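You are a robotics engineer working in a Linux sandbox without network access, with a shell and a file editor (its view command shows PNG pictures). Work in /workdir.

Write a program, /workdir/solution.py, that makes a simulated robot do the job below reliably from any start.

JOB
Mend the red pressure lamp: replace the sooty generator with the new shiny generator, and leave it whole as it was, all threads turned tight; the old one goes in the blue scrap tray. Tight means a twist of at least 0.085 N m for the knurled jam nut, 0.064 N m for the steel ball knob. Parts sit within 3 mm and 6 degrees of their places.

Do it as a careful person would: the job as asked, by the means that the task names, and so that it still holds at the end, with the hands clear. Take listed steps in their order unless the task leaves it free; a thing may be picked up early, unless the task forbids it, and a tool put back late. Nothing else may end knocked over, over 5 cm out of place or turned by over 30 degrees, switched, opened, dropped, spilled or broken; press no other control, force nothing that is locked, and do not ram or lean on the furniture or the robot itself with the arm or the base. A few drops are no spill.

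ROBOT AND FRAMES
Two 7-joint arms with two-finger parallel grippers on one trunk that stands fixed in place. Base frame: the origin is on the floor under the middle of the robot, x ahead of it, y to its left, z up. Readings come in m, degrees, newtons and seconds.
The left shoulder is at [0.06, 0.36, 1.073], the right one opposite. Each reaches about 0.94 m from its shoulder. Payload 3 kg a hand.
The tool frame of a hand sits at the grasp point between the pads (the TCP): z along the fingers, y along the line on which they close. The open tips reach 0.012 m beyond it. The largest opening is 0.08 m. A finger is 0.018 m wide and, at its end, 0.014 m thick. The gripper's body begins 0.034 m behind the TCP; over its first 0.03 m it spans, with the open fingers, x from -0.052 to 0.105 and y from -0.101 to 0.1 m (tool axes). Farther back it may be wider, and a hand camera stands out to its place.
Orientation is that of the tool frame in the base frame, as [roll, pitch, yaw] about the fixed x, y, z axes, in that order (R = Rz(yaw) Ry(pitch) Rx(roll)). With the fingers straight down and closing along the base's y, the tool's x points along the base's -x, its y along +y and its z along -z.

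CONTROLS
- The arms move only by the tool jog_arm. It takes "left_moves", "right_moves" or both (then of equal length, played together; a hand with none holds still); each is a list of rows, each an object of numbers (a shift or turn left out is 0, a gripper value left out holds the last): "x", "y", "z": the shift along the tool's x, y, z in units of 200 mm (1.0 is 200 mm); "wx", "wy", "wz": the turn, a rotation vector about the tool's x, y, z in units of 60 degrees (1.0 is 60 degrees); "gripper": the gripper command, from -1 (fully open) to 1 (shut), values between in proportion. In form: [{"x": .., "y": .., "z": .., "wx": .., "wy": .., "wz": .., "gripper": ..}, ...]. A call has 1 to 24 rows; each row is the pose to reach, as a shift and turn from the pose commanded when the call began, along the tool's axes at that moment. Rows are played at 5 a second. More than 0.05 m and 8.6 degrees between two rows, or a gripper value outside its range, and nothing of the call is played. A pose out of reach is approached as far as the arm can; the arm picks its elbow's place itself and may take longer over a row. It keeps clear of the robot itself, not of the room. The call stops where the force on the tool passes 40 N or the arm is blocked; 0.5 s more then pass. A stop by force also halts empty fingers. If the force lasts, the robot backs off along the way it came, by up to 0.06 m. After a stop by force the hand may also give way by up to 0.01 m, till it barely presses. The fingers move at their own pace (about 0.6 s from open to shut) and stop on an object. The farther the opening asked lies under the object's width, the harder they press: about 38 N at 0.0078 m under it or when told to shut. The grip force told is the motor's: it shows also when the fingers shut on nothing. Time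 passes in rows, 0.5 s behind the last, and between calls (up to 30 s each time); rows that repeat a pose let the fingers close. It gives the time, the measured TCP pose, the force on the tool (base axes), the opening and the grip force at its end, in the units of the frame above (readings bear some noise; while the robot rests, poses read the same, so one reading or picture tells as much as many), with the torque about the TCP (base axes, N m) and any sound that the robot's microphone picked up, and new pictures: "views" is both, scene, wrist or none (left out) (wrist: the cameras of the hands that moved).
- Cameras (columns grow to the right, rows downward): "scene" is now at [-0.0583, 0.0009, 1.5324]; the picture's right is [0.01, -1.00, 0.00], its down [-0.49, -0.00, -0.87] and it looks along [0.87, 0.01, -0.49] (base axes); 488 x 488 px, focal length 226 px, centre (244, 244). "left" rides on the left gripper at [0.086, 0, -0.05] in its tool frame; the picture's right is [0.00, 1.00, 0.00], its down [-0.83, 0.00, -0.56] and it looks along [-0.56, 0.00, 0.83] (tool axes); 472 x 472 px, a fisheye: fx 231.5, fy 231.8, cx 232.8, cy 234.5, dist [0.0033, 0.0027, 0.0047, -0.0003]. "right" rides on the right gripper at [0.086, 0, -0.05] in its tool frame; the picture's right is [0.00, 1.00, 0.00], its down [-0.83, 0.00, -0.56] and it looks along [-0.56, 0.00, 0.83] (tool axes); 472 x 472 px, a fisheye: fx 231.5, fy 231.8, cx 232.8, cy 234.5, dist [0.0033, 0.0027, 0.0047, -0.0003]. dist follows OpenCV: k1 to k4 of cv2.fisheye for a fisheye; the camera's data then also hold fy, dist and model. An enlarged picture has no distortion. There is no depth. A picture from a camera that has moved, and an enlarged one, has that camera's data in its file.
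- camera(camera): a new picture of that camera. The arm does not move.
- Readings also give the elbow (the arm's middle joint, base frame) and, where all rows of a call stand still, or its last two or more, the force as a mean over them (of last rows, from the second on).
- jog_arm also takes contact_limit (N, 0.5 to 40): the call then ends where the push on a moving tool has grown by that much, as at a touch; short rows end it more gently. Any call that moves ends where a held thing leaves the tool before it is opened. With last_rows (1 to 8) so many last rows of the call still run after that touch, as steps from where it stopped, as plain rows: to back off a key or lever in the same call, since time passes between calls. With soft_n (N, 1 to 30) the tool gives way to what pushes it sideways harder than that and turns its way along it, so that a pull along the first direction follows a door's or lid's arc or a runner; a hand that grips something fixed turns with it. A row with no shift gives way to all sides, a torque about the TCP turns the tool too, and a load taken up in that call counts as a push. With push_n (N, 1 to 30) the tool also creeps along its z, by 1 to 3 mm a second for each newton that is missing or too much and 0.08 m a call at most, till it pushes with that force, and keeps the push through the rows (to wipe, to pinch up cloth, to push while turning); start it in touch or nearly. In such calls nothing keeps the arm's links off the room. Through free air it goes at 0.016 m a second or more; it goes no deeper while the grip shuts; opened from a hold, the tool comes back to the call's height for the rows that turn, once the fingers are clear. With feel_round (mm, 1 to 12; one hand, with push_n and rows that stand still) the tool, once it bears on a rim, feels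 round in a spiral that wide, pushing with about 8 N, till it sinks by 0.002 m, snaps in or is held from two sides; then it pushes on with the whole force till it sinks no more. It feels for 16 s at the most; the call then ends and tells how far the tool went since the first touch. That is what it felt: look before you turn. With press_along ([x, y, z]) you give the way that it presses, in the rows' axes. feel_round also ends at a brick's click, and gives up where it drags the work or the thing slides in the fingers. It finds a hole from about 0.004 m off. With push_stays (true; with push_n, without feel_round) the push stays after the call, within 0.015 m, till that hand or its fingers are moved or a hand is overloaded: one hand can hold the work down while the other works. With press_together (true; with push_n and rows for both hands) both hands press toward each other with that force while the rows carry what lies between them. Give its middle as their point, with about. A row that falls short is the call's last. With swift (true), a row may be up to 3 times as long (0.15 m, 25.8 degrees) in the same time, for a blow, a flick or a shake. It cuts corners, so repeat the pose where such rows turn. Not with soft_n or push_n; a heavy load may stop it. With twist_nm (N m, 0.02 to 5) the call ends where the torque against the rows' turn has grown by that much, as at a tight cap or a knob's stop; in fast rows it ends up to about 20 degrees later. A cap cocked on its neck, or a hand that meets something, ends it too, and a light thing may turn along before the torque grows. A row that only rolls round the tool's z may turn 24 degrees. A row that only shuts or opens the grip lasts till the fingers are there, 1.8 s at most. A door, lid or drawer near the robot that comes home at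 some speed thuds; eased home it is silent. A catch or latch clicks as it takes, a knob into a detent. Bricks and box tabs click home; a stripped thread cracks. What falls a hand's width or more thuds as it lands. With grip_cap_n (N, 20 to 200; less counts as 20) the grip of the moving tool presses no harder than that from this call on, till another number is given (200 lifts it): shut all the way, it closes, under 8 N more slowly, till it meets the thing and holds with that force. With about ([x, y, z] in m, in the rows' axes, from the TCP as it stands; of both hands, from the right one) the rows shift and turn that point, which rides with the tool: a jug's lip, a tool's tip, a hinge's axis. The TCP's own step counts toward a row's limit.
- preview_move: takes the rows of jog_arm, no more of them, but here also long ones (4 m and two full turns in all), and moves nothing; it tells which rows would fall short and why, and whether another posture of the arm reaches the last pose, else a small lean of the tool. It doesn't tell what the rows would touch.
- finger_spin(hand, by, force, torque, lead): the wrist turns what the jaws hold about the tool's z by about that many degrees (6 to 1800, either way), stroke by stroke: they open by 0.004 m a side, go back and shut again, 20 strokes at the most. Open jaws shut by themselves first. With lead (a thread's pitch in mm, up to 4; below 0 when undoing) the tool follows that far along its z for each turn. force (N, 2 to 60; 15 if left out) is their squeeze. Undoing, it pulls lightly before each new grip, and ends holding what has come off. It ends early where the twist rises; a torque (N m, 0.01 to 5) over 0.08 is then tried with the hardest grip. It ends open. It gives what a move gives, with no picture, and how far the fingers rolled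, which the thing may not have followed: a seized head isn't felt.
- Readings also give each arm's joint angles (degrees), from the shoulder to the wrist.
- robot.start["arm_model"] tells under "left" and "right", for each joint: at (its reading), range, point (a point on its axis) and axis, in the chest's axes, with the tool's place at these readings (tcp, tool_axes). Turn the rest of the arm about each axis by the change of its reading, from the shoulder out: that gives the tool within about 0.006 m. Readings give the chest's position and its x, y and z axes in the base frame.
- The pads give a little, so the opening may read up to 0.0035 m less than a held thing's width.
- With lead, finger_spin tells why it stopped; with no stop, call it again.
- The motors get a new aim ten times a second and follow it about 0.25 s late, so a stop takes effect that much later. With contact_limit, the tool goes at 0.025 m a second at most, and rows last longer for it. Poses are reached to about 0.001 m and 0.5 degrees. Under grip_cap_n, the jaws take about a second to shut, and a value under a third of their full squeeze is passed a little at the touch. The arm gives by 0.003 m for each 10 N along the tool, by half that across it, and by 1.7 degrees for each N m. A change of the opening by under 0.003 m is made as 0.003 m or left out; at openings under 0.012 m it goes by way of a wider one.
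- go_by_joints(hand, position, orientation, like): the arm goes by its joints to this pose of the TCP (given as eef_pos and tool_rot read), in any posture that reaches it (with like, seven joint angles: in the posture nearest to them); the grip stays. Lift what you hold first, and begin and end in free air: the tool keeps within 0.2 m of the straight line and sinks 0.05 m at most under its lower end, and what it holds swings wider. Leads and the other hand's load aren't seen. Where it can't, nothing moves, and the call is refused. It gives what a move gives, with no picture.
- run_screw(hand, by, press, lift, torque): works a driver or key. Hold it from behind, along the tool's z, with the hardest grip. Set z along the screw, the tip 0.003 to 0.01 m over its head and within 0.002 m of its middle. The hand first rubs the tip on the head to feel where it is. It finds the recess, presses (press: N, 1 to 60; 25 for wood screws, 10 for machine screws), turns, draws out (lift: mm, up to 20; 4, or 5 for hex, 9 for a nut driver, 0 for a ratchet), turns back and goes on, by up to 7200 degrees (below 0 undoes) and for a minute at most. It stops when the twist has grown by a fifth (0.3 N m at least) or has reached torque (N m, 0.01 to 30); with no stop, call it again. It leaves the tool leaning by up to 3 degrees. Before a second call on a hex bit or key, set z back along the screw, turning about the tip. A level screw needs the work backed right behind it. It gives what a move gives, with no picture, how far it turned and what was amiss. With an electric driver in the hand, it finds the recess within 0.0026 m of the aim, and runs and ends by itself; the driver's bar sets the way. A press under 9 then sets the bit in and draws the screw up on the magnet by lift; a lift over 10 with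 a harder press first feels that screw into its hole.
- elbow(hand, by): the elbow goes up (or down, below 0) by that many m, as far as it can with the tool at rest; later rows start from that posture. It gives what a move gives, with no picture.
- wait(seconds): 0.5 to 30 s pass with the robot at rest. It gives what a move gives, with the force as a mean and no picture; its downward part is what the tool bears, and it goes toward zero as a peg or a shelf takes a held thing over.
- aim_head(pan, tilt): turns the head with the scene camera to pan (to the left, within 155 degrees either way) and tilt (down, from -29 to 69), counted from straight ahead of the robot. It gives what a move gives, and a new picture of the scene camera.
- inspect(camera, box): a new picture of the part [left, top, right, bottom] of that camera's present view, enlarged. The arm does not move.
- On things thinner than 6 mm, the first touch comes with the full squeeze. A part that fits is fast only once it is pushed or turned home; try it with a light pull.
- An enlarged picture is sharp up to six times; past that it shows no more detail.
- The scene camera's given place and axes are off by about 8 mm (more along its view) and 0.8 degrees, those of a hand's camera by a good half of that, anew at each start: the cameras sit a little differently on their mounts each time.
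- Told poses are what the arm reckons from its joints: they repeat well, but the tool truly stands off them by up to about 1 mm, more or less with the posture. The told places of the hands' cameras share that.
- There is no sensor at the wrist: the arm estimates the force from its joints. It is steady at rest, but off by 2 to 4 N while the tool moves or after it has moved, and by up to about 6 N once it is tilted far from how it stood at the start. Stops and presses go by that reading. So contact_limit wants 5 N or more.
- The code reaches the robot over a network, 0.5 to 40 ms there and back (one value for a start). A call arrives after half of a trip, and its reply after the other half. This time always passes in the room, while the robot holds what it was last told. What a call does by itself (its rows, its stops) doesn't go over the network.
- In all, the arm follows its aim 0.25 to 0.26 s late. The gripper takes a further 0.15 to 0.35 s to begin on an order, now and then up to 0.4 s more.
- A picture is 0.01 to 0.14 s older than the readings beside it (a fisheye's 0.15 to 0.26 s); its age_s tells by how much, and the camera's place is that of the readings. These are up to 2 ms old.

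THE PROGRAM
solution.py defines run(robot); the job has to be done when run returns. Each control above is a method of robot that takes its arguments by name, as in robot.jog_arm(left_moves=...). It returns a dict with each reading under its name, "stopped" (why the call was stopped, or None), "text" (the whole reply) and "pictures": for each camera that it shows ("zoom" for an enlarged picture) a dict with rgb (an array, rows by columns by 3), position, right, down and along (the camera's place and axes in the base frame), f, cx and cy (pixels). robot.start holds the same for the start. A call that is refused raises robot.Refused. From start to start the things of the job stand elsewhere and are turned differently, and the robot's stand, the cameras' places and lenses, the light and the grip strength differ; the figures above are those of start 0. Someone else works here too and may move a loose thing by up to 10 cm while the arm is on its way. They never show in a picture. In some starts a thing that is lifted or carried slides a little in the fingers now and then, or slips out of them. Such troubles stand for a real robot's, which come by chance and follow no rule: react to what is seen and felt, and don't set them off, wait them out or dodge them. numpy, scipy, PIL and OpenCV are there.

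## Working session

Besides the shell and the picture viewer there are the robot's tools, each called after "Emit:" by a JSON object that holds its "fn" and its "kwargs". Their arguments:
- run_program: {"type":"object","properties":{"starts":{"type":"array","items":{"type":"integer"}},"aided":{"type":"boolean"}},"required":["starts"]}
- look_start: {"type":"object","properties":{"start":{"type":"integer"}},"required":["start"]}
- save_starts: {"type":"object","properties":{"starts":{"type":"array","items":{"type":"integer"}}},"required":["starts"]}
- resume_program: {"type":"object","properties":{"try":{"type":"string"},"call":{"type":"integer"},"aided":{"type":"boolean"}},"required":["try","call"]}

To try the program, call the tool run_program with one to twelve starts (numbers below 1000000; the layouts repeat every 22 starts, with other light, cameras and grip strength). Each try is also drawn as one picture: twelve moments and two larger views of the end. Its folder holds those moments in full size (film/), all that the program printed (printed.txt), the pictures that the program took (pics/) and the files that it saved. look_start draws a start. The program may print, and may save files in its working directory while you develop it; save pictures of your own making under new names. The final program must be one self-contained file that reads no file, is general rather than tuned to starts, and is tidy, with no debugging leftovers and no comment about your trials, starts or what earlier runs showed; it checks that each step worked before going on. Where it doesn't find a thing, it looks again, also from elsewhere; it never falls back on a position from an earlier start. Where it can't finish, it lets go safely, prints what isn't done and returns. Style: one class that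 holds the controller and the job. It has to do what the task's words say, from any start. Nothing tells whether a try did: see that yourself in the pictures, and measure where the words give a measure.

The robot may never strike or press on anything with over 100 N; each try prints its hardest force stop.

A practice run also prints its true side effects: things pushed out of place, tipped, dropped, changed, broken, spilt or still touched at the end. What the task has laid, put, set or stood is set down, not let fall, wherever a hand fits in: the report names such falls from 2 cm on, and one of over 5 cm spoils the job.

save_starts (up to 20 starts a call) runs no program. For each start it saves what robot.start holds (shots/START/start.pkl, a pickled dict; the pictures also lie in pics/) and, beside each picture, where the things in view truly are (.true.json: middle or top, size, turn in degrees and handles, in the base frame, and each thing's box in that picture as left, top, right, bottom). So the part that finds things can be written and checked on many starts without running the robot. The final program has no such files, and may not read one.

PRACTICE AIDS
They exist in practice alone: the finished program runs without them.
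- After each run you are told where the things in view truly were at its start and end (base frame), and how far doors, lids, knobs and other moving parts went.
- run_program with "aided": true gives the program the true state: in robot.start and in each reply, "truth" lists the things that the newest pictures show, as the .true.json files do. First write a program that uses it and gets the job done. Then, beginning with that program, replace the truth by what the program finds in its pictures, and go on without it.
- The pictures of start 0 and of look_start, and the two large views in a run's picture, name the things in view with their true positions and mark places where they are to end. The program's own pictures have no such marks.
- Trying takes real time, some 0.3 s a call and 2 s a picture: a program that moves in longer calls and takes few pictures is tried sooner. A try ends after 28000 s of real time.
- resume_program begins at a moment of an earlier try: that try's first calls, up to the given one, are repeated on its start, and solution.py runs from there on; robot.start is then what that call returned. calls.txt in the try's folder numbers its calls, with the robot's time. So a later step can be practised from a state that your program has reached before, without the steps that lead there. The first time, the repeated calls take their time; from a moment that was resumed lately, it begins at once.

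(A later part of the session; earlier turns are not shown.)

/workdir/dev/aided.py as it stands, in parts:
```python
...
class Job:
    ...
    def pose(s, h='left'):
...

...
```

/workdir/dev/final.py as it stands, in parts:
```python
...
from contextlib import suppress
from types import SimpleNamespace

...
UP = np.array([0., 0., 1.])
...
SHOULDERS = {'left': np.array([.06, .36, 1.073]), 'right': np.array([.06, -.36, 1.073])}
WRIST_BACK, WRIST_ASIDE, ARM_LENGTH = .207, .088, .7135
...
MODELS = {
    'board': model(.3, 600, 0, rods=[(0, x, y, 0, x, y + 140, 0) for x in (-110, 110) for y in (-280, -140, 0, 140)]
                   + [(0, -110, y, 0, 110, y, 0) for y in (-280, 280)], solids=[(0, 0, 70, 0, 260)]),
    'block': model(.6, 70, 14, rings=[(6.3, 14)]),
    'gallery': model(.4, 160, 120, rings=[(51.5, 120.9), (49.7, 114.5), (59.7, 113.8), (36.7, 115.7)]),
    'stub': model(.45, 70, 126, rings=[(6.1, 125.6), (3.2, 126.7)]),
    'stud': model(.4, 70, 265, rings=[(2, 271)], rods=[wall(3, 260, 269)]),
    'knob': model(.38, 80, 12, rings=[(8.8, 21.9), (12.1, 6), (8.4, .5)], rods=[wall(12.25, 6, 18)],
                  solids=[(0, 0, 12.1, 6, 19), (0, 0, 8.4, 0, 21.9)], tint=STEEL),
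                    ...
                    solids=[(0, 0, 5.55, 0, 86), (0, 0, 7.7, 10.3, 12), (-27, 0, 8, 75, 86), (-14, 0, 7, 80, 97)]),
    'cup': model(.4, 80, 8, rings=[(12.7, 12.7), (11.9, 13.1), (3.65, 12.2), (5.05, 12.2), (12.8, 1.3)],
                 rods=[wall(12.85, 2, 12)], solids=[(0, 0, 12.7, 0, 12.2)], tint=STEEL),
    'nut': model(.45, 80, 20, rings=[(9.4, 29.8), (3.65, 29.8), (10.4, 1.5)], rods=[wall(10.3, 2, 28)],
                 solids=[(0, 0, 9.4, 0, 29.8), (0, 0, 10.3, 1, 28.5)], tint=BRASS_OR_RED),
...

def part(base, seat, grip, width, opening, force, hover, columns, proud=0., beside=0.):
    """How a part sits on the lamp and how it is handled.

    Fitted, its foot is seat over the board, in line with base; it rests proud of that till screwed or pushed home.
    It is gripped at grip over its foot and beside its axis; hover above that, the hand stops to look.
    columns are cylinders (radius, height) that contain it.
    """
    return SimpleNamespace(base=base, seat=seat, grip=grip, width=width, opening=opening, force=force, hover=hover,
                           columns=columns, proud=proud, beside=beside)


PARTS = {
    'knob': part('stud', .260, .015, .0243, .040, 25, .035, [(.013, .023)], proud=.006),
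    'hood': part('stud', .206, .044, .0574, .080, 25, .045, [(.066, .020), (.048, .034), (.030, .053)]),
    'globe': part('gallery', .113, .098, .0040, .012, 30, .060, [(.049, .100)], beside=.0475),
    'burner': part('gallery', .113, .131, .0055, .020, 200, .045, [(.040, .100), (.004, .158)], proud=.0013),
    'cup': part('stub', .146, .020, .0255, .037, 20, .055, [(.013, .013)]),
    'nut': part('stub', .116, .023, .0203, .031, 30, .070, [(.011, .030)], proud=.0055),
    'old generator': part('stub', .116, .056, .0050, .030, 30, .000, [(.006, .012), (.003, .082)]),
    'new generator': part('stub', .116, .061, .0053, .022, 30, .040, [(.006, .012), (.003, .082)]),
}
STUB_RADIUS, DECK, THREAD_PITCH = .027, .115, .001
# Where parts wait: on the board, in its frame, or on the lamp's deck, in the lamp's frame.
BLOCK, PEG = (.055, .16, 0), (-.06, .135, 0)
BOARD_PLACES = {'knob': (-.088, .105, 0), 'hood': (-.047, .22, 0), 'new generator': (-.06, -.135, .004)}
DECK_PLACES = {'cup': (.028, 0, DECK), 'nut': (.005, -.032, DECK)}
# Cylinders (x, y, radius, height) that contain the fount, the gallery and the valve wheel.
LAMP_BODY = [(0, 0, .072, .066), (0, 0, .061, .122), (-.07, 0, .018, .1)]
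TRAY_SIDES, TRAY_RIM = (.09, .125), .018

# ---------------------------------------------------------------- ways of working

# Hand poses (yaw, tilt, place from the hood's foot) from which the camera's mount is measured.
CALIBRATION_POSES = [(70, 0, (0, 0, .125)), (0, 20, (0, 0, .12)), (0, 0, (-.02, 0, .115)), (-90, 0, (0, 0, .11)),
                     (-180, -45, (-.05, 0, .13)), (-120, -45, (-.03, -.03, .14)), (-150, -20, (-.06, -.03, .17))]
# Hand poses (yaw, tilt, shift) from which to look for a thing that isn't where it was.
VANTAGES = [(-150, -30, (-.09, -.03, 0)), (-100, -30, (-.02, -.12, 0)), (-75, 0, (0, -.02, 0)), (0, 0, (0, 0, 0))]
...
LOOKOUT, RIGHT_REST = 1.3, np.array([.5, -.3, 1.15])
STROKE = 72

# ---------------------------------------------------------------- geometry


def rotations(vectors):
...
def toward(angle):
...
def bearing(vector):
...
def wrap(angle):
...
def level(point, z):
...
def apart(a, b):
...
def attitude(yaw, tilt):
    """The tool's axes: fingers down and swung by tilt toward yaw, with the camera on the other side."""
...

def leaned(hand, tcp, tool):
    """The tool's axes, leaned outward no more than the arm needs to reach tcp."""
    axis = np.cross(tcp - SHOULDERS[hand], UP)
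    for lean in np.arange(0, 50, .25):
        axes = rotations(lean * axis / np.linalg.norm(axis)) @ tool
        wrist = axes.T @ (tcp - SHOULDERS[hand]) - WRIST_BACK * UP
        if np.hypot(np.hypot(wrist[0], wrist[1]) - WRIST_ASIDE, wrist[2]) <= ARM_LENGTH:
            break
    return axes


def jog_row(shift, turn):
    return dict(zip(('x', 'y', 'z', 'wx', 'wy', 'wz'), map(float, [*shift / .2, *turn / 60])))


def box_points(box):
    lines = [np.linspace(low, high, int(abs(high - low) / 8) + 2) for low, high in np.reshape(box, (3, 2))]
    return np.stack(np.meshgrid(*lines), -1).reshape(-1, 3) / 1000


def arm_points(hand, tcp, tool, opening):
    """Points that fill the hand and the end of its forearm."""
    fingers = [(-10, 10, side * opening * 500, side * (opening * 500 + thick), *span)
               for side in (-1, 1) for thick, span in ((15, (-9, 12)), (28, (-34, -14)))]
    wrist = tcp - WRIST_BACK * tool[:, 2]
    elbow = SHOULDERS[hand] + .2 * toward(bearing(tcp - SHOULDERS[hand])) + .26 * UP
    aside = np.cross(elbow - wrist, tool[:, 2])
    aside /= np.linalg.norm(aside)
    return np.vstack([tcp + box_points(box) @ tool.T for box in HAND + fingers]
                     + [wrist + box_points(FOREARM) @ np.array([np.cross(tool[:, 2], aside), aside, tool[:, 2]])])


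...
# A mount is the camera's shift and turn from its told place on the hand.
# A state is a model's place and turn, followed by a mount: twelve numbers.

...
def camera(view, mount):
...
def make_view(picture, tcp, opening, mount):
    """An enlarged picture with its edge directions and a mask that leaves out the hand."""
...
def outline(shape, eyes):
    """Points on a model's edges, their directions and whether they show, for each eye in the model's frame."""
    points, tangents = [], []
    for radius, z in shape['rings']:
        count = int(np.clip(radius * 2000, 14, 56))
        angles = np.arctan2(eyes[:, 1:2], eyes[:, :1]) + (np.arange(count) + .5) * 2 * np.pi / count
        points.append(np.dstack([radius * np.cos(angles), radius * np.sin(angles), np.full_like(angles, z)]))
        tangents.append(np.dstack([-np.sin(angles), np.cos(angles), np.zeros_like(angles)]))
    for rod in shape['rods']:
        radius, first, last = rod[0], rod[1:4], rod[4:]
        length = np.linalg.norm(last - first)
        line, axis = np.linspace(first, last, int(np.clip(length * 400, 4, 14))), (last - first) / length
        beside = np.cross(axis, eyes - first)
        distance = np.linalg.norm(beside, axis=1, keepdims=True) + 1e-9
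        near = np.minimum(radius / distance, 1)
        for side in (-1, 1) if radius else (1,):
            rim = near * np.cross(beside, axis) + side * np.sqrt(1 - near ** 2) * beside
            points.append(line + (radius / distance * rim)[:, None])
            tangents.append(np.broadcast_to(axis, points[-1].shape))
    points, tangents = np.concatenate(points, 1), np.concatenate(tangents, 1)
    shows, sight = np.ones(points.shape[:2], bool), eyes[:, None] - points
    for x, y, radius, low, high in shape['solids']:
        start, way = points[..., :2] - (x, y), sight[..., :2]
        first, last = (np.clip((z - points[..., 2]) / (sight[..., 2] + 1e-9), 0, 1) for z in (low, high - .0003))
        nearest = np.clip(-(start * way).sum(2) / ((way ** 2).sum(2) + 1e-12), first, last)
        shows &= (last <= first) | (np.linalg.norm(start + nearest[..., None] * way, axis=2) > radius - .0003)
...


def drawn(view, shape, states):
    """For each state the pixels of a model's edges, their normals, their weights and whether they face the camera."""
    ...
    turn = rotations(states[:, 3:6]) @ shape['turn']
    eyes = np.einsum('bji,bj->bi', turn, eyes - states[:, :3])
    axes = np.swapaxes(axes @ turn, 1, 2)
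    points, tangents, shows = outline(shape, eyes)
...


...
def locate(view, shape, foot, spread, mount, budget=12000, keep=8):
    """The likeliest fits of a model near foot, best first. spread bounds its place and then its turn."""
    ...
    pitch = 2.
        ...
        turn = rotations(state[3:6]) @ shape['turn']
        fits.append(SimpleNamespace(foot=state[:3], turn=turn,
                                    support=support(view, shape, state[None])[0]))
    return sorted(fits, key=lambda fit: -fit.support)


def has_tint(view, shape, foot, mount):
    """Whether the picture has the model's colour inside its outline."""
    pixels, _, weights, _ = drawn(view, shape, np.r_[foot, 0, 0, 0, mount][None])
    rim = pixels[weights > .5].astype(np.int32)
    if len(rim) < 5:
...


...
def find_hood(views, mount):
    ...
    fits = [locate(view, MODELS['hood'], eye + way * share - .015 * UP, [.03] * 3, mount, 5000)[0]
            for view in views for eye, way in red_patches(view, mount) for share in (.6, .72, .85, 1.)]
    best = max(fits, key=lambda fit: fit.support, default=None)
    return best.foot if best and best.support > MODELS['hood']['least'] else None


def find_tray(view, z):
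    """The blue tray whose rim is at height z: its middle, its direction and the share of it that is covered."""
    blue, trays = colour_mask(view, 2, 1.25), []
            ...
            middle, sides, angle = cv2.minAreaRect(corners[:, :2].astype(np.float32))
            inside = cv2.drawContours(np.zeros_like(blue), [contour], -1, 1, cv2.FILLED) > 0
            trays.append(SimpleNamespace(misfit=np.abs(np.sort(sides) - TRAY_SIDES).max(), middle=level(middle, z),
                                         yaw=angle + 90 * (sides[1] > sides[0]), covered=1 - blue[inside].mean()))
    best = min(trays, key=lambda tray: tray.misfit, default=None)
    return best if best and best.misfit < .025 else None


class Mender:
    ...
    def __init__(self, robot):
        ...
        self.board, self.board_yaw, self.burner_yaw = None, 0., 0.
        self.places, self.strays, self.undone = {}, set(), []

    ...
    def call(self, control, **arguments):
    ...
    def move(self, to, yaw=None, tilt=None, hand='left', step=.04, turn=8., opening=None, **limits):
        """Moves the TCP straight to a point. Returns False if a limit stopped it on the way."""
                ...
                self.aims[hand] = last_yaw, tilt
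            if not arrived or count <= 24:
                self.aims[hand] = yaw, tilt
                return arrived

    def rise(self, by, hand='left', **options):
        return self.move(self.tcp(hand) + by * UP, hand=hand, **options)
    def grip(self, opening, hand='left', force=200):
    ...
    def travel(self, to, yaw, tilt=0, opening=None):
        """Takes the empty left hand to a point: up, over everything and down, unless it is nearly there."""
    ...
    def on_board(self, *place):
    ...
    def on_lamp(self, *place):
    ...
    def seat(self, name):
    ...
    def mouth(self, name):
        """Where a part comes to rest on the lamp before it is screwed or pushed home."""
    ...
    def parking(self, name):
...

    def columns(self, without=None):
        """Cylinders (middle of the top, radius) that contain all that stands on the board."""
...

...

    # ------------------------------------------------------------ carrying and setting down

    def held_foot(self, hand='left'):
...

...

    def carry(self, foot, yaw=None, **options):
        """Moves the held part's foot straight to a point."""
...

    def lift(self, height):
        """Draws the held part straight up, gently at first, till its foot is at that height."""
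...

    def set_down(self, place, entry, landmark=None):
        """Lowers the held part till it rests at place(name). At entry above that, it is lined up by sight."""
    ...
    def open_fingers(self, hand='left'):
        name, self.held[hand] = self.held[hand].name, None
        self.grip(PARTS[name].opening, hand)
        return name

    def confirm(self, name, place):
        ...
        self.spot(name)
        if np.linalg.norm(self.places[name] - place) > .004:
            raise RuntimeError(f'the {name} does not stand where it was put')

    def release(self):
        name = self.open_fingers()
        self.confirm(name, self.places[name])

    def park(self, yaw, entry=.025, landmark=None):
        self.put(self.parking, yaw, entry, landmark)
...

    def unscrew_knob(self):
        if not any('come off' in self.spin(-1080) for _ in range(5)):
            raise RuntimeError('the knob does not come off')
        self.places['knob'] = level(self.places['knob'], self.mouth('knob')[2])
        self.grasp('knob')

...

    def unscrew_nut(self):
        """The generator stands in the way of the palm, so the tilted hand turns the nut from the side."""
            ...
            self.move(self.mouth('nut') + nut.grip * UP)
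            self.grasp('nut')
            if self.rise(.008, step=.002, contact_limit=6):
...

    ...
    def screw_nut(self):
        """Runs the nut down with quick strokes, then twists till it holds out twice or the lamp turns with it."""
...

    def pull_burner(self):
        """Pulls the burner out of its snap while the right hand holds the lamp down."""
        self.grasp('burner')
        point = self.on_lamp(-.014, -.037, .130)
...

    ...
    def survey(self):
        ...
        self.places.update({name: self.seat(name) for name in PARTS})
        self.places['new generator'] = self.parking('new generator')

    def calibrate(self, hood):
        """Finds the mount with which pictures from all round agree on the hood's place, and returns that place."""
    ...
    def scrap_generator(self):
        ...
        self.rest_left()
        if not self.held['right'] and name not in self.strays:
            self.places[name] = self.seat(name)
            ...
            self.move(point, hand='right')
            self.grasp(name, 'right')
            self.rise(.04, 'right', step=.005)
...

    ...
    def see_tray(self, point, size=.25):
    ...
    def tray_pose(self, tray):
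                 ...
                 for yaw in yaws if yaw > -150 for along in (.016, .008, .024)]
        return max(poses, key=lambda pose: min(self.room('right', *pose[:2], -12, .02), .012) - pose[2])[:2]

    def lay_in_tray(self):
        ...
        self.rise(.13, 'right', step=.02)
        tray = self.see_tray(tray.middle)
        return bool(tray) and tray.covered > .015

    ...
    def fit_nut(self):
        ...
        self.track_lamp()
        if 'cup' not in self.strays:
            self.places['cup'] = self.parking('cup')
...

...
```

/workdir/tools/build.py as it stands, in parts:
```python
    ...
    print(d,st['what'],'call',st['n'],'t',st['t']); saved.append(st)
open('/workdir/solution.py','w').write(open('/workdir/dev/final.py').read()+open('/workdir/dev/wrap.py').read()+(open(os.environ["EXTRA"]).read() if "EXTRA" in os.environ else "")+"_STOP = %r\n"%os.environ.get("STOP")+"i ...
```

View /tmp/m.png

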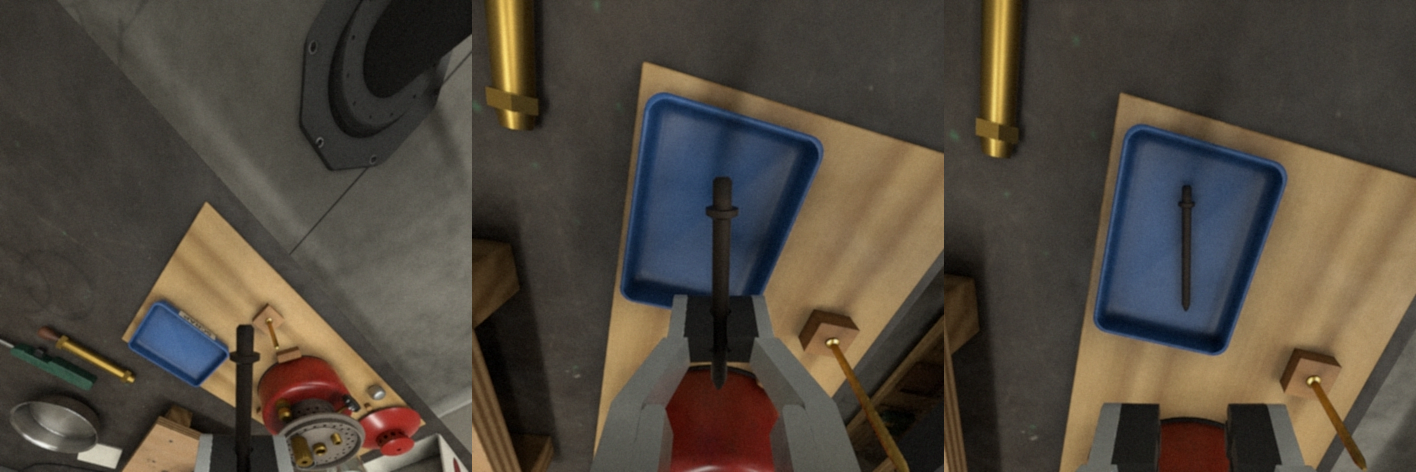

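```bash
cd /workdir; cp dev/final.py dev/final_v1.py; python3 - <<'EOF'
s=open('dev/final.py').read()
def rep(a,b,n=1):
    global s
    assert s.count(a)>=1,a
    assert n==0 or s.count(a)==n,(a,s.count(a))
    s=s.replace(a,b)
def between(a,b,new):
    global s
    i=s.index(a); j=s.index(b,i)
    s=s[:i]+new+s[j:]

# ---- models and parts
rep("rings=[(8.8, 21.9), (12.1, 6), (8.4, .5)]","rings=[(8.8, 21.9), (12.1, 6), (8.4, .5), (3, 0)]")
rep("(5.05, 12.2), (12.8, 1.3)],","(5.05, 12.2), (12.8, 1.3), (3.65, 0)],")
rep("(3.65, 29.8), (10.4, 1.5)], rods","(3.65, 29.8), (10.4, 1.5), (6.3, 0)], rods")
between("def part(","PARTS = {",'''def part(base, seat, grip, width, opening, force, hover, columns, proud=0., beside=0., rights=0):
    """How a part sits on the lamp and how it is handled.

    Fitted, its foot is seat over the board, in line with base; it rests proud of that till screwed or pushed home.
    It is gripped at grip over its foot and beside its axis; hover above that, the hand stops to look.
    columns are cylinders (radius, height) that contain it.
    A part that can be picked up after toppling rights itself from a lean of up to rights.
    """
    return SimpleNamespace(base=base, seat=seat, grip=grip, width=width, opening=opening, force=force, hover=hover,
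                           columns=columns, radius=columns[0][0], length=columns[-1][1], proud=proud, beside=beside,
                           rights=rights)


''')
rep("[(.013, .023)], proud=.006)","[(.0123, .0225)], proud=.006, rights=16)")
rep("[(.013, .013)])","[(.0128, .013)], rights=21)")
rep("[(.011, .030)], proud=.0055)","[(.0104, .030)], proud=.0055, rights=16)")
rep(".040, [(.006, .012), (.003, .082)])",".040, [(.0045, .012), (.003, .082)], rights=2)")
between("STUB_RADIUS, DECK, THREAD_PITCH","# ---------------------------------------------------------------- ways",'''STUB_RADIUS, DECK, THREAD_PITCH = .027, .115, .001
BOARD_HALF, BOARD_THICK, TRAY_SIDES, TRAY_RIM = (.11, .28), .012, (.09, .125), .018
# Where parts wait: on the board, in its frame, or on the lamp's deck, in the lamp's frame.
BLOCK = (.055, .16, 0)
BOARD_PLACES = {'knob': (-.088, .105, 0), 'hood': (-.047, .22, 0), 'new generator': (-.06, -.135, .004)}
DECK_PLACES = {'cup': (.028, 0, DECK), 'nut': (.005, -.032, DECK)}
# Upright tubes (x, y, height, outer radius, inner radius or -1 if solid) that contain the fixed things:
# the fount, gallery, rim, socket, stub and valve wheel, and the board's block, holder, peg and cleats.
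LAMP_BODY = [(0, 0, .066, .072, -1), (0, 0, .112, .061, -1), (0, 0, .119, .052, .05), (0, 0, .124, .008, -1),
             (-.027, 0, .127, .006, -1), (-.07, 0, .1, .018, -1)]
FIXTURES = [(.055, .16, .014, .018, -1), (-.06, -.135, .014, .018, -1), (-.06, .135, .014, .005, -1),
            (-.04, -.069, .008, .014, -1), (-.04, .069, .008, .014, -1), (.08, 0, .008, .014, -1)]

''')
rep("STROKE = 72\n","STROKE = 72\n# The left hand's range of yaw, and the least gap that it keeps from other things.\nYAWS, MARGIN = (-195, 80), .003\n")

# ---- geometry
between("def leaned(","def jog_row(",'''def in_reach(hand, tcp, tool):
    wrist = tool.T @ (tcp - SHOULDERS[hand]) - WRIST_BACK * UP
    return np.hypot(np.hypot(wrist[0], wrist[1]) - WRIST_ASIDE, wrist[2]) <= ARM_LENGTH


def leaned(hand, tcp, tool):
    """The tool's axes, leaned outward no more than the arm needs to reach tcp."""
    axis = np.cross(tcp - SHOULDERS[hand], UP)
    leans = rotations(np.outer(np.arange(0, 50, .25), axis / np.linalg.norm(axis))) @ tool
    return next((axes for axes in leans if in_reach(hand, tcp, axes)), leans[-1])


def foot_height(name, turn):
    """How high a part's foot is over the surface that it rests on, turned that way."""
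    return PARTS[name].radius * np.hypot(turn[0, 2], turn[1, 2]) - PARTS[name].length * min(turn[2, 2], 0)


def gap(points, tubes):
    """The least distance of some points from upright tubes; below zero if one lies inside."""
    aside = np.linalg.norm(points[:, None, :2] - tubes[:, :2], axis=2)
    return np.max([aside - tubes[:, 3], tubes[:, 4] - aside, points[:, 2:] - tubes[:, 2]], axis=0).min(initial=1)


''')
rep("def box_points(box):","@cache\ndef box_points(box):")
rep("from types import","from functools import cache\nfrom types import")
rep("    fingers = [(-10, 10, side * opening * 500, side * (opening * 500 + thick), *span)\n","    fingers = [(-10, 10, side * round(opening * 500), side * (round(opening * 500) + thick), *span)\n")

# ---- vision
rep("""        first, last = (np.clip((z - points[..., 2]) / (sight[..., 2] + 1e-9), 0, 1) for z in (low, high - .0003))
""","""        ends = [(z - points[..., 2]) / (sight[..., 2] + 1e-9) for z in (low + .0003, high - .0003)]
        first, last = np.clip(np.minimum(*ends), 0, 1), np.clip(np.maximum(*ends), 0, 1)
""")
rep("""    eyes = np.einsum('bji,bj->bi', turn, eyes - states[:, :3])
""","""    middle = shape['middle'] * UP
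    eyes = np.einsum('bji,bj->bi', turn, eyes - states[:, :3] - shape['turn'] @ middle) + middle
""")
rep("# A state is a model's place and turn, followed by a mount: twelve numbers.","# A state is a model's place and its turn about its middle, followed by a mount: twelve numbers.")
between("        fits.append(SimpleNamespace(foot=state[:3]","    return sorted(fits","""        middle = state[:3] + shape['turn'][:, 2] * shape['middle']
        fits.append(SimpleNamespace(foot=middle - turn[:, 2] * shape['middle'], middle=middle, turn=turn,
                                    support=support(view, shape, state[None])[0]))
""")
rep("def has_tint(view, shape, foot, mount):","def has_tint(view, shape, fit, mount):")
rep("drawn(view, shape, np.r_[foot, 0, 0, 0, mount][None])\n    rim","drawn(view, dict(shape, turn=fit.turn), np.r_[fit.foot, 0, 0, 0, mount][None])\n    rim")
rep("for share in (.6, .72, .85, 1.)]","for share in (.6, .7, .8, .9, 1.)]")
rep("best.support > MODELS['hood']['least'] else None","best.support > MODELS['hood']['least'] + .1 else None")
rep("""            inside = cv2.drawContours(np.zeros_like(blue), [contour], -1, 1, cv2.FILLED) > 0
""","""            inside = cv2.drawContours(np.zeros_like(blue), [contour], -1, 1, cv2.FILLED)
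            inside = cv2.distanceTransform(inside, cv2.DIST_L2, 5)
            floor = (inside >= .35 * inside.max()) * view['free'] > 0
""")
rep("covered=1 - blue[inside].mean()))","covered=(floor > blue).sum() / max(floor.sum(), 1)))")
rep("""                                         yaw=angle + 90 * (sides[1] > sides[0]), covered""","""                                         yaw=angle + 90 * (sides[1] > sides[0]),
                                         covered""")
rep("and the share of it that is covered","and the covered share of its floor")

# ---- class
rep("self.places, self.strays, self.undone = {}, set(), []","self.places, self.fallen, self.tray, self.undone = {}, {}, None, []")
rep("""            if not arrived or count <= 24:
                self.aims[hand] = yaw, tilt
""","""            if not arrived or count <= 24:
                self.aims[hand] = yaw, tilt
                if arrived and np.linalg.norm(self.tcp(hand) - to) > .015:
                    raise RuntimeError(f'the {hand} hand falls short of its aim')
""")
between("    def columns(self, without=None):","    # ------------------------------------------------------------ carrying and setting down",'''    def turn(self, name):
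        return self.fallen.get(name, rotations(self.burner_yaw * UP))

    def is_near(self, name, place, within=.012):
        return np.linalg.norm(self.places[name] - place) < within and self.turn(name)[2, 2] > .9

    def is_astray(self, name):
        return not self.is_near(name, self.seat(name)) and not self.is_near(name, self.parking(name))

    def ground(self, point):
        """The point of the board, or of the table round it, that lies under a point."""
        off = np.abs((point - self.board) @ rotations(self.board_yaw * UP))[:2] > BOARD_HALF
        return level(point, self.board[2] - BOARD_THICK * off.any())

    def tubes(self, without=None):
        """Upright tubes (middle of the top, outer and inner radius) that contain all that stands on the board."""
        away = [without] + [held.name for held in self.held.values() if held]
        tubes = [(*self.on_lamp(*tube[:3]), *tube[3:]) for tube in LAMP_BODY]
        tubes += [(*self.on_board(*tube[:3]), *tube[3:]) for tube in FIXTURES]
        tubes += [(*foot + height * UP, radius, -1) for name, foot in self.places.items()
                  if name in PARTS and name not in away for radius, height in PARTS[name].columns]
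        if self.tray and without:
            rim = [(x, y, 0) for x in np.linspace(-.5, .5, 11) for y in np.linspace(-.5, .5, 7) if .5 in (abs(x), abs(y))]
            rim = rim * np.r_[TRAY_SIDES[::-1], 0] @ rotations(self.tray.yaw * UP).T + self.tray.middle
            tubes += [(*point, .003, -1) for point in rim]
        return np.array(tubes)

    def top(self):
        return self.tubes()[:, 2].max()

    def room(self, hand, tcp, tool, opening, floor, without=None):
        """The least gap between the hand in that pose and other things, unknown ones beyond the board included."""
        points, tubes = arm_points(hand, tcp, tool, opening), self.tubes(without)
        x, y, z = ((points - self.board) @ rotations(self.board_yaw * UP)).T
        beyond = np.maximum(np.minimum(.17 - x, .3 - y), np.maximum(z - .28, -BOARD_HALF[0] - x)).min()
        over = points[:, 2].min() - min(floor, self.board[2])
        return min(4 * over, beyond, gap(points[points[:, 2] < tubes[:, 2].max() + .012], tubes), .012)

    # ------------------------------------------------------------ looking

    def look(self, point, size, hand='left'):
        """An enlarged picture that shows about that size round a point."""
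        if not self.at_rest:
            self.call('wait', seconds=.5)
        lens, mount = self.lenses[hand], self.mount * (hand == 'left')
        eye, axes = camera(dict(tcp=self.tcp(hand), tool=self.tool(hand)), mount)
        ray = axes @ (point - eye)
        aside = np.hypot(ray[0], ray[1]) + 1e-9
        half = np.clip(lens['f'] * np.arctan2(size / 2, np.linalg.norm(ray)), 40, 160)
        middle = (lens['cx'], lens['cy']) + lens['f'] * np.arctan2(aside, ray[2]) * ray[:2] / aside
        middle = np.clip(middle, 20 + half, len(lens['rgb']) - 20 - half)
        reply = self.call('inspect', camera=hand, box=[int(edge) for edge in (*(middle - half), *(middle + half))])
        return make_view(reply['pictures']['zoom'], self.tcp(hand), self.now[hand + '_opening'], mount)

    def sight(self, name, ground, spread, budget=12000):
        """A look for a thing that rests over a point, in each posture that it may have: the picture and the fits."""
        shape, fits = MODELS[name], []
        postures = [(rotations(self.burner_yaw * UP), 40 * (name == 'burner'))]
        if name in self.fallen and PARTS[name].rights:
            postures += [(rotations([0, 90, 0]), 180), (rotations([0, 180, 0]), 0)][:1 + (PARTS[name].length < .05)]
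        view = self.look(ground + shape['middle'] * UP, shape['size'] + 2 * max(spread - .015, 0))
        for turn, twist in postures:
            foot = level(ground - turn[:, 2] * shape['middle'], ground[2] + (turn[2, 2] < .9 and foot_height(name, turn)))
            fits += locate(view, dict(shape, turn=turn), foot, [spread, spread, 0, 0, 0, twist], self.mount,
                           budget * (1 + twist // 45), int(8 + 200 * spread))
        return view, sorted(fits, key=lambda fit: -fit.support)

    def note(self, name, fit):
        shift = fit.foot - self.places[name]
        for moved in ('gallery', 'stub', 'stud') if name == 'gallery' else (name,):
            self.places[moved] = self.places[moved] + shift
        if name in self.fallen:
            self.fallen[name] = fit.turn
        if name == 'burner':
            self.burner_yaw = bearing(fit.turn[:, 0])

    def find(self, name, spread=.008):
        """Looks for a thing where it should be, and notes its exact place. Returns whether it is there."""
        ground = self.places[name]
        if name in self.fallen:
            turn = self.fallen[name]
            ground = level(ground + turn[:, 2] * MODELS[name]['middle'], ground[2] - foot_height(name, turn))
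        fit = self.sight(name, ground, spread)[1][0]
        found = fit.support > MODELS[name]['least'] + .05 * (name in self.fallen)
        if found:
            self.note(name, fit)
        return found

    def search(self, name):
        """Looks for a part all over the board and the lamp's deck. Returns whether it is found."""
        shape, found, tubes = MODELS[name], [], self.tubes(name)
        areas = [(self.on_board(0, y, 0), .13) for y in (-.22, 0, .22)]
        if name in DECK_PLACES or name == 'new generator':
            areas.append((self.on_lamp(0, 0, DECK), .045))

        def plausible(view, fits):
            return (fit for fit in fits if (name == 'globe' or gap(fit.middle[None], tubes) > 0)
                    and has_tint(view, shape, fit, self.mount))

        for ground, spread in areas:
            for guess in islice(plausible(*self.sight(name, ground, spread, 40000)), 3):
                under = level(guess.middle, ground[2]) if ground[2] > self.board[2] else self.ground(guess.middle)
                found += islice(plausible(*self.sight(name, under, .008)), 1)
        best = max(found, key=lambda fit: fit.support, default=None)
        if best and best.support > shape['least'] + .1:
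            self.note(name, best)
            return True
        return False

    def spot(self, name):
        """Finds a thing: from here if it can be seen, else from other places."""
        if self.find(name):
            return
        if name in PARTS:
            self.fallen.setdefault(name, self.turn(name))
        for yaw, tilt, shift in VANTAGES:
            self.travel(level(self.places[name] + shift, max(self.top() + .05, self.board[2] + .3)), yaw, tilt)
            if self.search(name) if name in PARTS and not self.find(name) else self.find(name):
                return
        raise RuntimeError(f'the {name} is nowhere to be seen')

    # ------------------------------------------------------------ ways to grip a part

    def hold(self, name, foot, turn, yaw, tilt, endwise=False):
        """How the left hand would hold a part that rests so: across it or by its ends, its tips off the ground."""
        part, tool = PARTS[name], attitude(yaw, tilt)
        along = part.length / 2 if endwise else part.grip if turn[2, 2] > .9 else min(part.grip, part.length + .003)
        tcp = foot + along * turn[:, 2] + part.beside * toward(yaw - 90)
        tcp[2] = max(tcp[2], foot[2] - foot_height(name, turn) + .001 + np.abs(tool[2]) @ (.01, 0, .012))
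        width = part.length if endwise else part.width
        return SimpleNamespace(name=name, width=width, opening=width + part.opening - part.width, yaw=yaw, tilt=tilt,
                               foot=tool.T @ (foot - tcp), turn=tool.T @ turn, tcp=tcp)

    def ease(self, hold, foot, yaw, tilt):
        """The room that the left hand has when it holds a part so, its foot at that point; -1 if out of reach."""
        tool = attitude(yaw, tilt)
        tcp, floor = foot - tool @ hold.foot, foot[2] - foot_height(hold.name, tool @ hold.turn)
        if hold.opening > .0801 or not YAWS[0] <= yaw <= YAWS[1] or not in_reach('left', tcp, tool):
            return -1
        return self.room('left', tcp, tool, hold.opening, floor, hold.name)

    def holds(self, name, near):
        """All holds for which there is room round a stray part, the easiest first."""
        foot, turn, holds = self.places[name], self.turn(name), []
        lying = abs(turn[2, 2]) < .5
        for swing in range(0, 360, 90 if lying else 15):
            yaw = ((bearing(turn[:, 2]) if lying else near) + swing - YAWS[0]) % 360 + YAWS[0]
            for tilt in (0, 20, -20, -35, -45, -50):
                hold = self.hold(name, foot, turn, yaw, tilt, lying and swing % 180)
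                holds.append((self.ease(hold, foot, yaw, tilt), 1e-5 * (abs(tilt) + abs(yaw - near)), hold))
        return [hold for room, _, hold in sorted(holds, key=lambda way: way[1] - way[0]) if room > MARGIN]

    def ends(self, hold, ground, upright):
        """The poses (foot, yaw, tilt) in which a part so held can be set on a point: upright, or else on its side."""
        outward = bearing(ground - SHOULDERS['left'])
        for tilt in sorted(range(-70, 71, 5), key=lambda tilt: -(attitude(0, tilt) @ hold.turn)[2, 2] * upright
                           + abs(tilt - hold.tilt) * 1e-6):
            rise = np.degrees(np.arcsin(np.clip((attitude(0, tilt) @ hold.turn)[2, 2], -1, 1)))
            if rise >= 90 - PARTS[hold.name].rights - .1 if upright else abs(rise) < (.1 if hold.tilt == tilt else 0) + 20.1 * (
                    (attitude(hold.yaw, hold.tilt) @ hold.turn)[2, 2] < -.5):
                for swing in (50, 65, 35, 80, 20, 0, -30, -60, 110)[:9 if abs(tilt) < 40 else 5]:
                    yaw = outward + swing - 180 * (tilt < 0)
                    foot = ground + foot_height(hold.name, attitude(yaw, tilt) @ hold.turn) * UP
                    if self.ease(hold, foot, yaw, tilt) > MARGIN:
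                        yield foot, yaw, tilt

    def plan(self, name, yaw, tilt):
        """A hold for a part, and where to set it down again if it can't be got upright at that tilt in one go."""
        if not self.is_astray(name):
            return self.hold(name, self.places[name], self.turn(name), yaw, tilt), None
        holds = self.holds(name, yaw)
        for hold in holds:
            if hold.tilt == tilt and self.turn(name)[2, 2] > .9:
                return hold, None
        parked = [(hold, end) for hold in holds for end in islice(self.ends(hold, self.parking(name), True), 1)]
        if parked:
            return min(parked, key=lambda way: way[1][0][2] + 1e-5 * abs(way[1][2]))
        clear = [self.on_board(x, y, 0) for x in np.arange(-.085, .09, .03) for y in np.arange(-.24, .25, .03)]
        clear = [spot for spot in clear if gap(spot[None], self.tubes(name)) > PARTS[name].length / 2 + .008]
        for spot in sorted(clear, key=lambda spot: apart(spot, self.on_board(-.05, -.08, 0))):
            for hold in holds:
                for foot, *pose in self.ends(hold, spot, False):
                    axis = (attitude(*pose) @ hold.turn)[:, 2]
                    turn = rotations(bearing(axis) * UP) @ rotations([0, 90, 0])
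                    shift, after = level(-axis, 0) * PARTS[name].length / 2, wrap(bearing(-axis))
                    rest = spot + shift + PARTS[name].radius * UP
                    if self.ease(self.hold(name, rest, turn, after, 20), rest, after, 20) > 2 * MARGIN:
                        return hold, (foot + shift, *pose)
        raise RuntimeError(f'the hand has no room round the {name}')

    # ------------------------------------------------------------ taking a part

    def take(self, name, yaw, tilt=0):
        """Gets a part upright into the left hand: loosens it if it is fitted, follows it if it has been moved,
        and stands it up in stages if it has toppled."""
        if self.held['left']:
            return
        if name in self.fallen:
            self.spot(name)
        for _ in range(10):
            hold, end = self.plan(name, yaw, tilt)
            foot, axis = self.places[name], self.turn(name)[:, 2]
            self.travel(hold.tcp + PARTS[name].hover * UP, hold.yaw, hold.tilt, hold.opening)
            self.spot(name)
            if np.linalg.norm(self.places[name] - foot) > .008 or self.turn(name)[:, 2] @ axis < .99:
                continue
            self.reach(hold, hold.tcp + self.places[name] - foot)
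            loosen = {'knob': self.unscrew_knob, 'burner': self.pull_burner, 'nut': self.unscrew_nut}.get(name)
            if loosen and self.is_near(name, self.seat(name)):
                loosen(hold)
            else:
                self.grasp(hold)
            if end is None:
                self.fallen.pop(name, None)
                return
            self.restand(*end)
        raise RuntimeError(f'the {name} does not stay upright in one place')

    def reach(self, hold, point):
        """Lowers the open fingers round a part."""
        self.travel(point + PARTS[hold.name].hover * .7 * UP, hold.yaw, hold.tilt)
        if not self.move(point, contact_limit=7) and not self.move(point, contact_limit=6):
            if self.tcp()[2] > point[2] + .006:
                raise RuntimeError(f'something is in the way of the {hold.name}')
            point = self.tcp() + .001 * UP
        self.move(point)

    def grasp(self, hold, hand='left'):
        self.grip(0, hand, PARTS[hold.name].force)
        if abs(self.now[hand + '_opening'] - hold.width) > .003:
            raise RuntimeError(f'the {hold.name} is not between the fingers')
        hold.foot = self.tool(hand).T @ (self.places[hold.name] - self.tcp(hand))
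        hold.turn = self.tool(hand).T @ self.turn(hold.name)
        self.held[hand] = hold

    def restand(self, foot, yaw, tilt):
        """Turns the held part over, high above everything, and sets it down at foot."""
        name, height = self.held['left'].name, self.top() + .07
        self.lift(height)
        self.carry(level(foot, height), yaw, tilt)
        self.set_down(lambda _: foot, .03)
        self.fallen[name] = self.tool() @ self.held['left'].turn
        self.open_fingers()
        self.rise(PARTS[name].hover, step=.015)
        self.spot(name)

    def check_hold(self, hand):
        """Raises if the hand has lost its part, after noting where that most likely is."""
        held = self.held[hand]
        if held and self.now[hand + '_opening'] < held.width / 2:
            foot, self.held[hand] = self.held_foot(hand), None
            known = [self.mouth(held.name), self.parking(held.name)]
            self.places[held.name] = next((place for place in known if apart(place, foot) < .015), self.ground(foot))
            self.fallen[held.name] = rotations(self.burner_yaw * UP)
            raise RuntimeError(f'the {held.name} slipped out of the fingers')

''')
rep("from types import","from itertools import islice\nfrom types import")
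between("    def carry(self, foot, yaw=None","    def lift(",'''    def carry(self, foot, yaw=None, tilt=None, **options):
        """Moves the held part's foot straight to a point."""
        yaw, tilt = (last if new is None else new for last, new in zip(self.aims['left'], (yaw, tilt)))
        tool = attitude(yaw, tilt)
        for _ in range(3):
            tcp = foot - tool @ self.held['left'].foot
            tool = leaned('left', tcp, attitude(yaw, tilt))
        return self.move(tcp, yaw, tilt, **options)

''')
rep("""        name, self.held[hand] = self.held[hand].name, None
        self.grip(PARTS[name].opening, hand)
        return name
""","""        held, self.held[hand] = self.held[hand], None
        self.grip(held.opening, hand)
        return held.name
""")
rep("if np.linalg.norm(self.places[name] - place) > .004:","if not self.is_near(name, place, .004):")
rep("def unscrew_knob(self):","def unscrew_knob(self, hold):")
rep("""        self.places['knob'] = level(self.places['knob'], self.mouth('knob')[2])
        self.grasp('knob')""","""        self.places['knob'] = self.tcp() - PARTS['knob'].grip * UP
        self.grasp(hold)""")
rep("def unscrew_nut(self):","def unscrew_nut(self, hold):")
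rep("self.grasp('nut')","self.grasp(hold)")
rep("def pull_burner(self):","def pull_burner(self, hold):")
rep("self.grasp('burner')","self.grasp(hold)")
rep("if not self.held['right'] and name not in self.strays:","if not self.held['right'] and name not in self.fallen:")
rep("self.grasp(name, 'right')","self.grasp(self.hold(name, self.places[name], np.eye(3), 50, 70), 'right')")
rep("min(self.room('right', *pose[:2], -12, .02), .012) - pose[2])[:2]","self.room('right', pose[0], attitude(pose[1], -12), .02, 0) - pose[2])[:2]")
rep("""        tray = self.see_tray(tray.middle)
        return bool(tray) and tray.covered > .015""","""        self.tray = self.see_tray(tray.middle)
        return bool(self.tray) and self.tray.covered > .02""")
rep("""        self.open_fingers()
        self.screw_nut()
""","""        self.open_fingers()
        cup_parked = not self.is_astray('cup')
        self.screw_nut()
""")
rep("if 'cup' not in self.strays:","if cup_parked:")
rep("""        self.places['new generator'] = self.parking('new generator')
""","""        self.places['new generator'] = self.parking('new generator')
        self.tray = find_tray(overview, self.board[2] + TRAY_RIM)
""")
open('dev/final.py','w').write(s)
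EOF
python3 -c "import sys; sys.path.insert(0,'dev'); import final"; grep -n "strays\|columns(" dev/final.py
```

```text
(no output)
```

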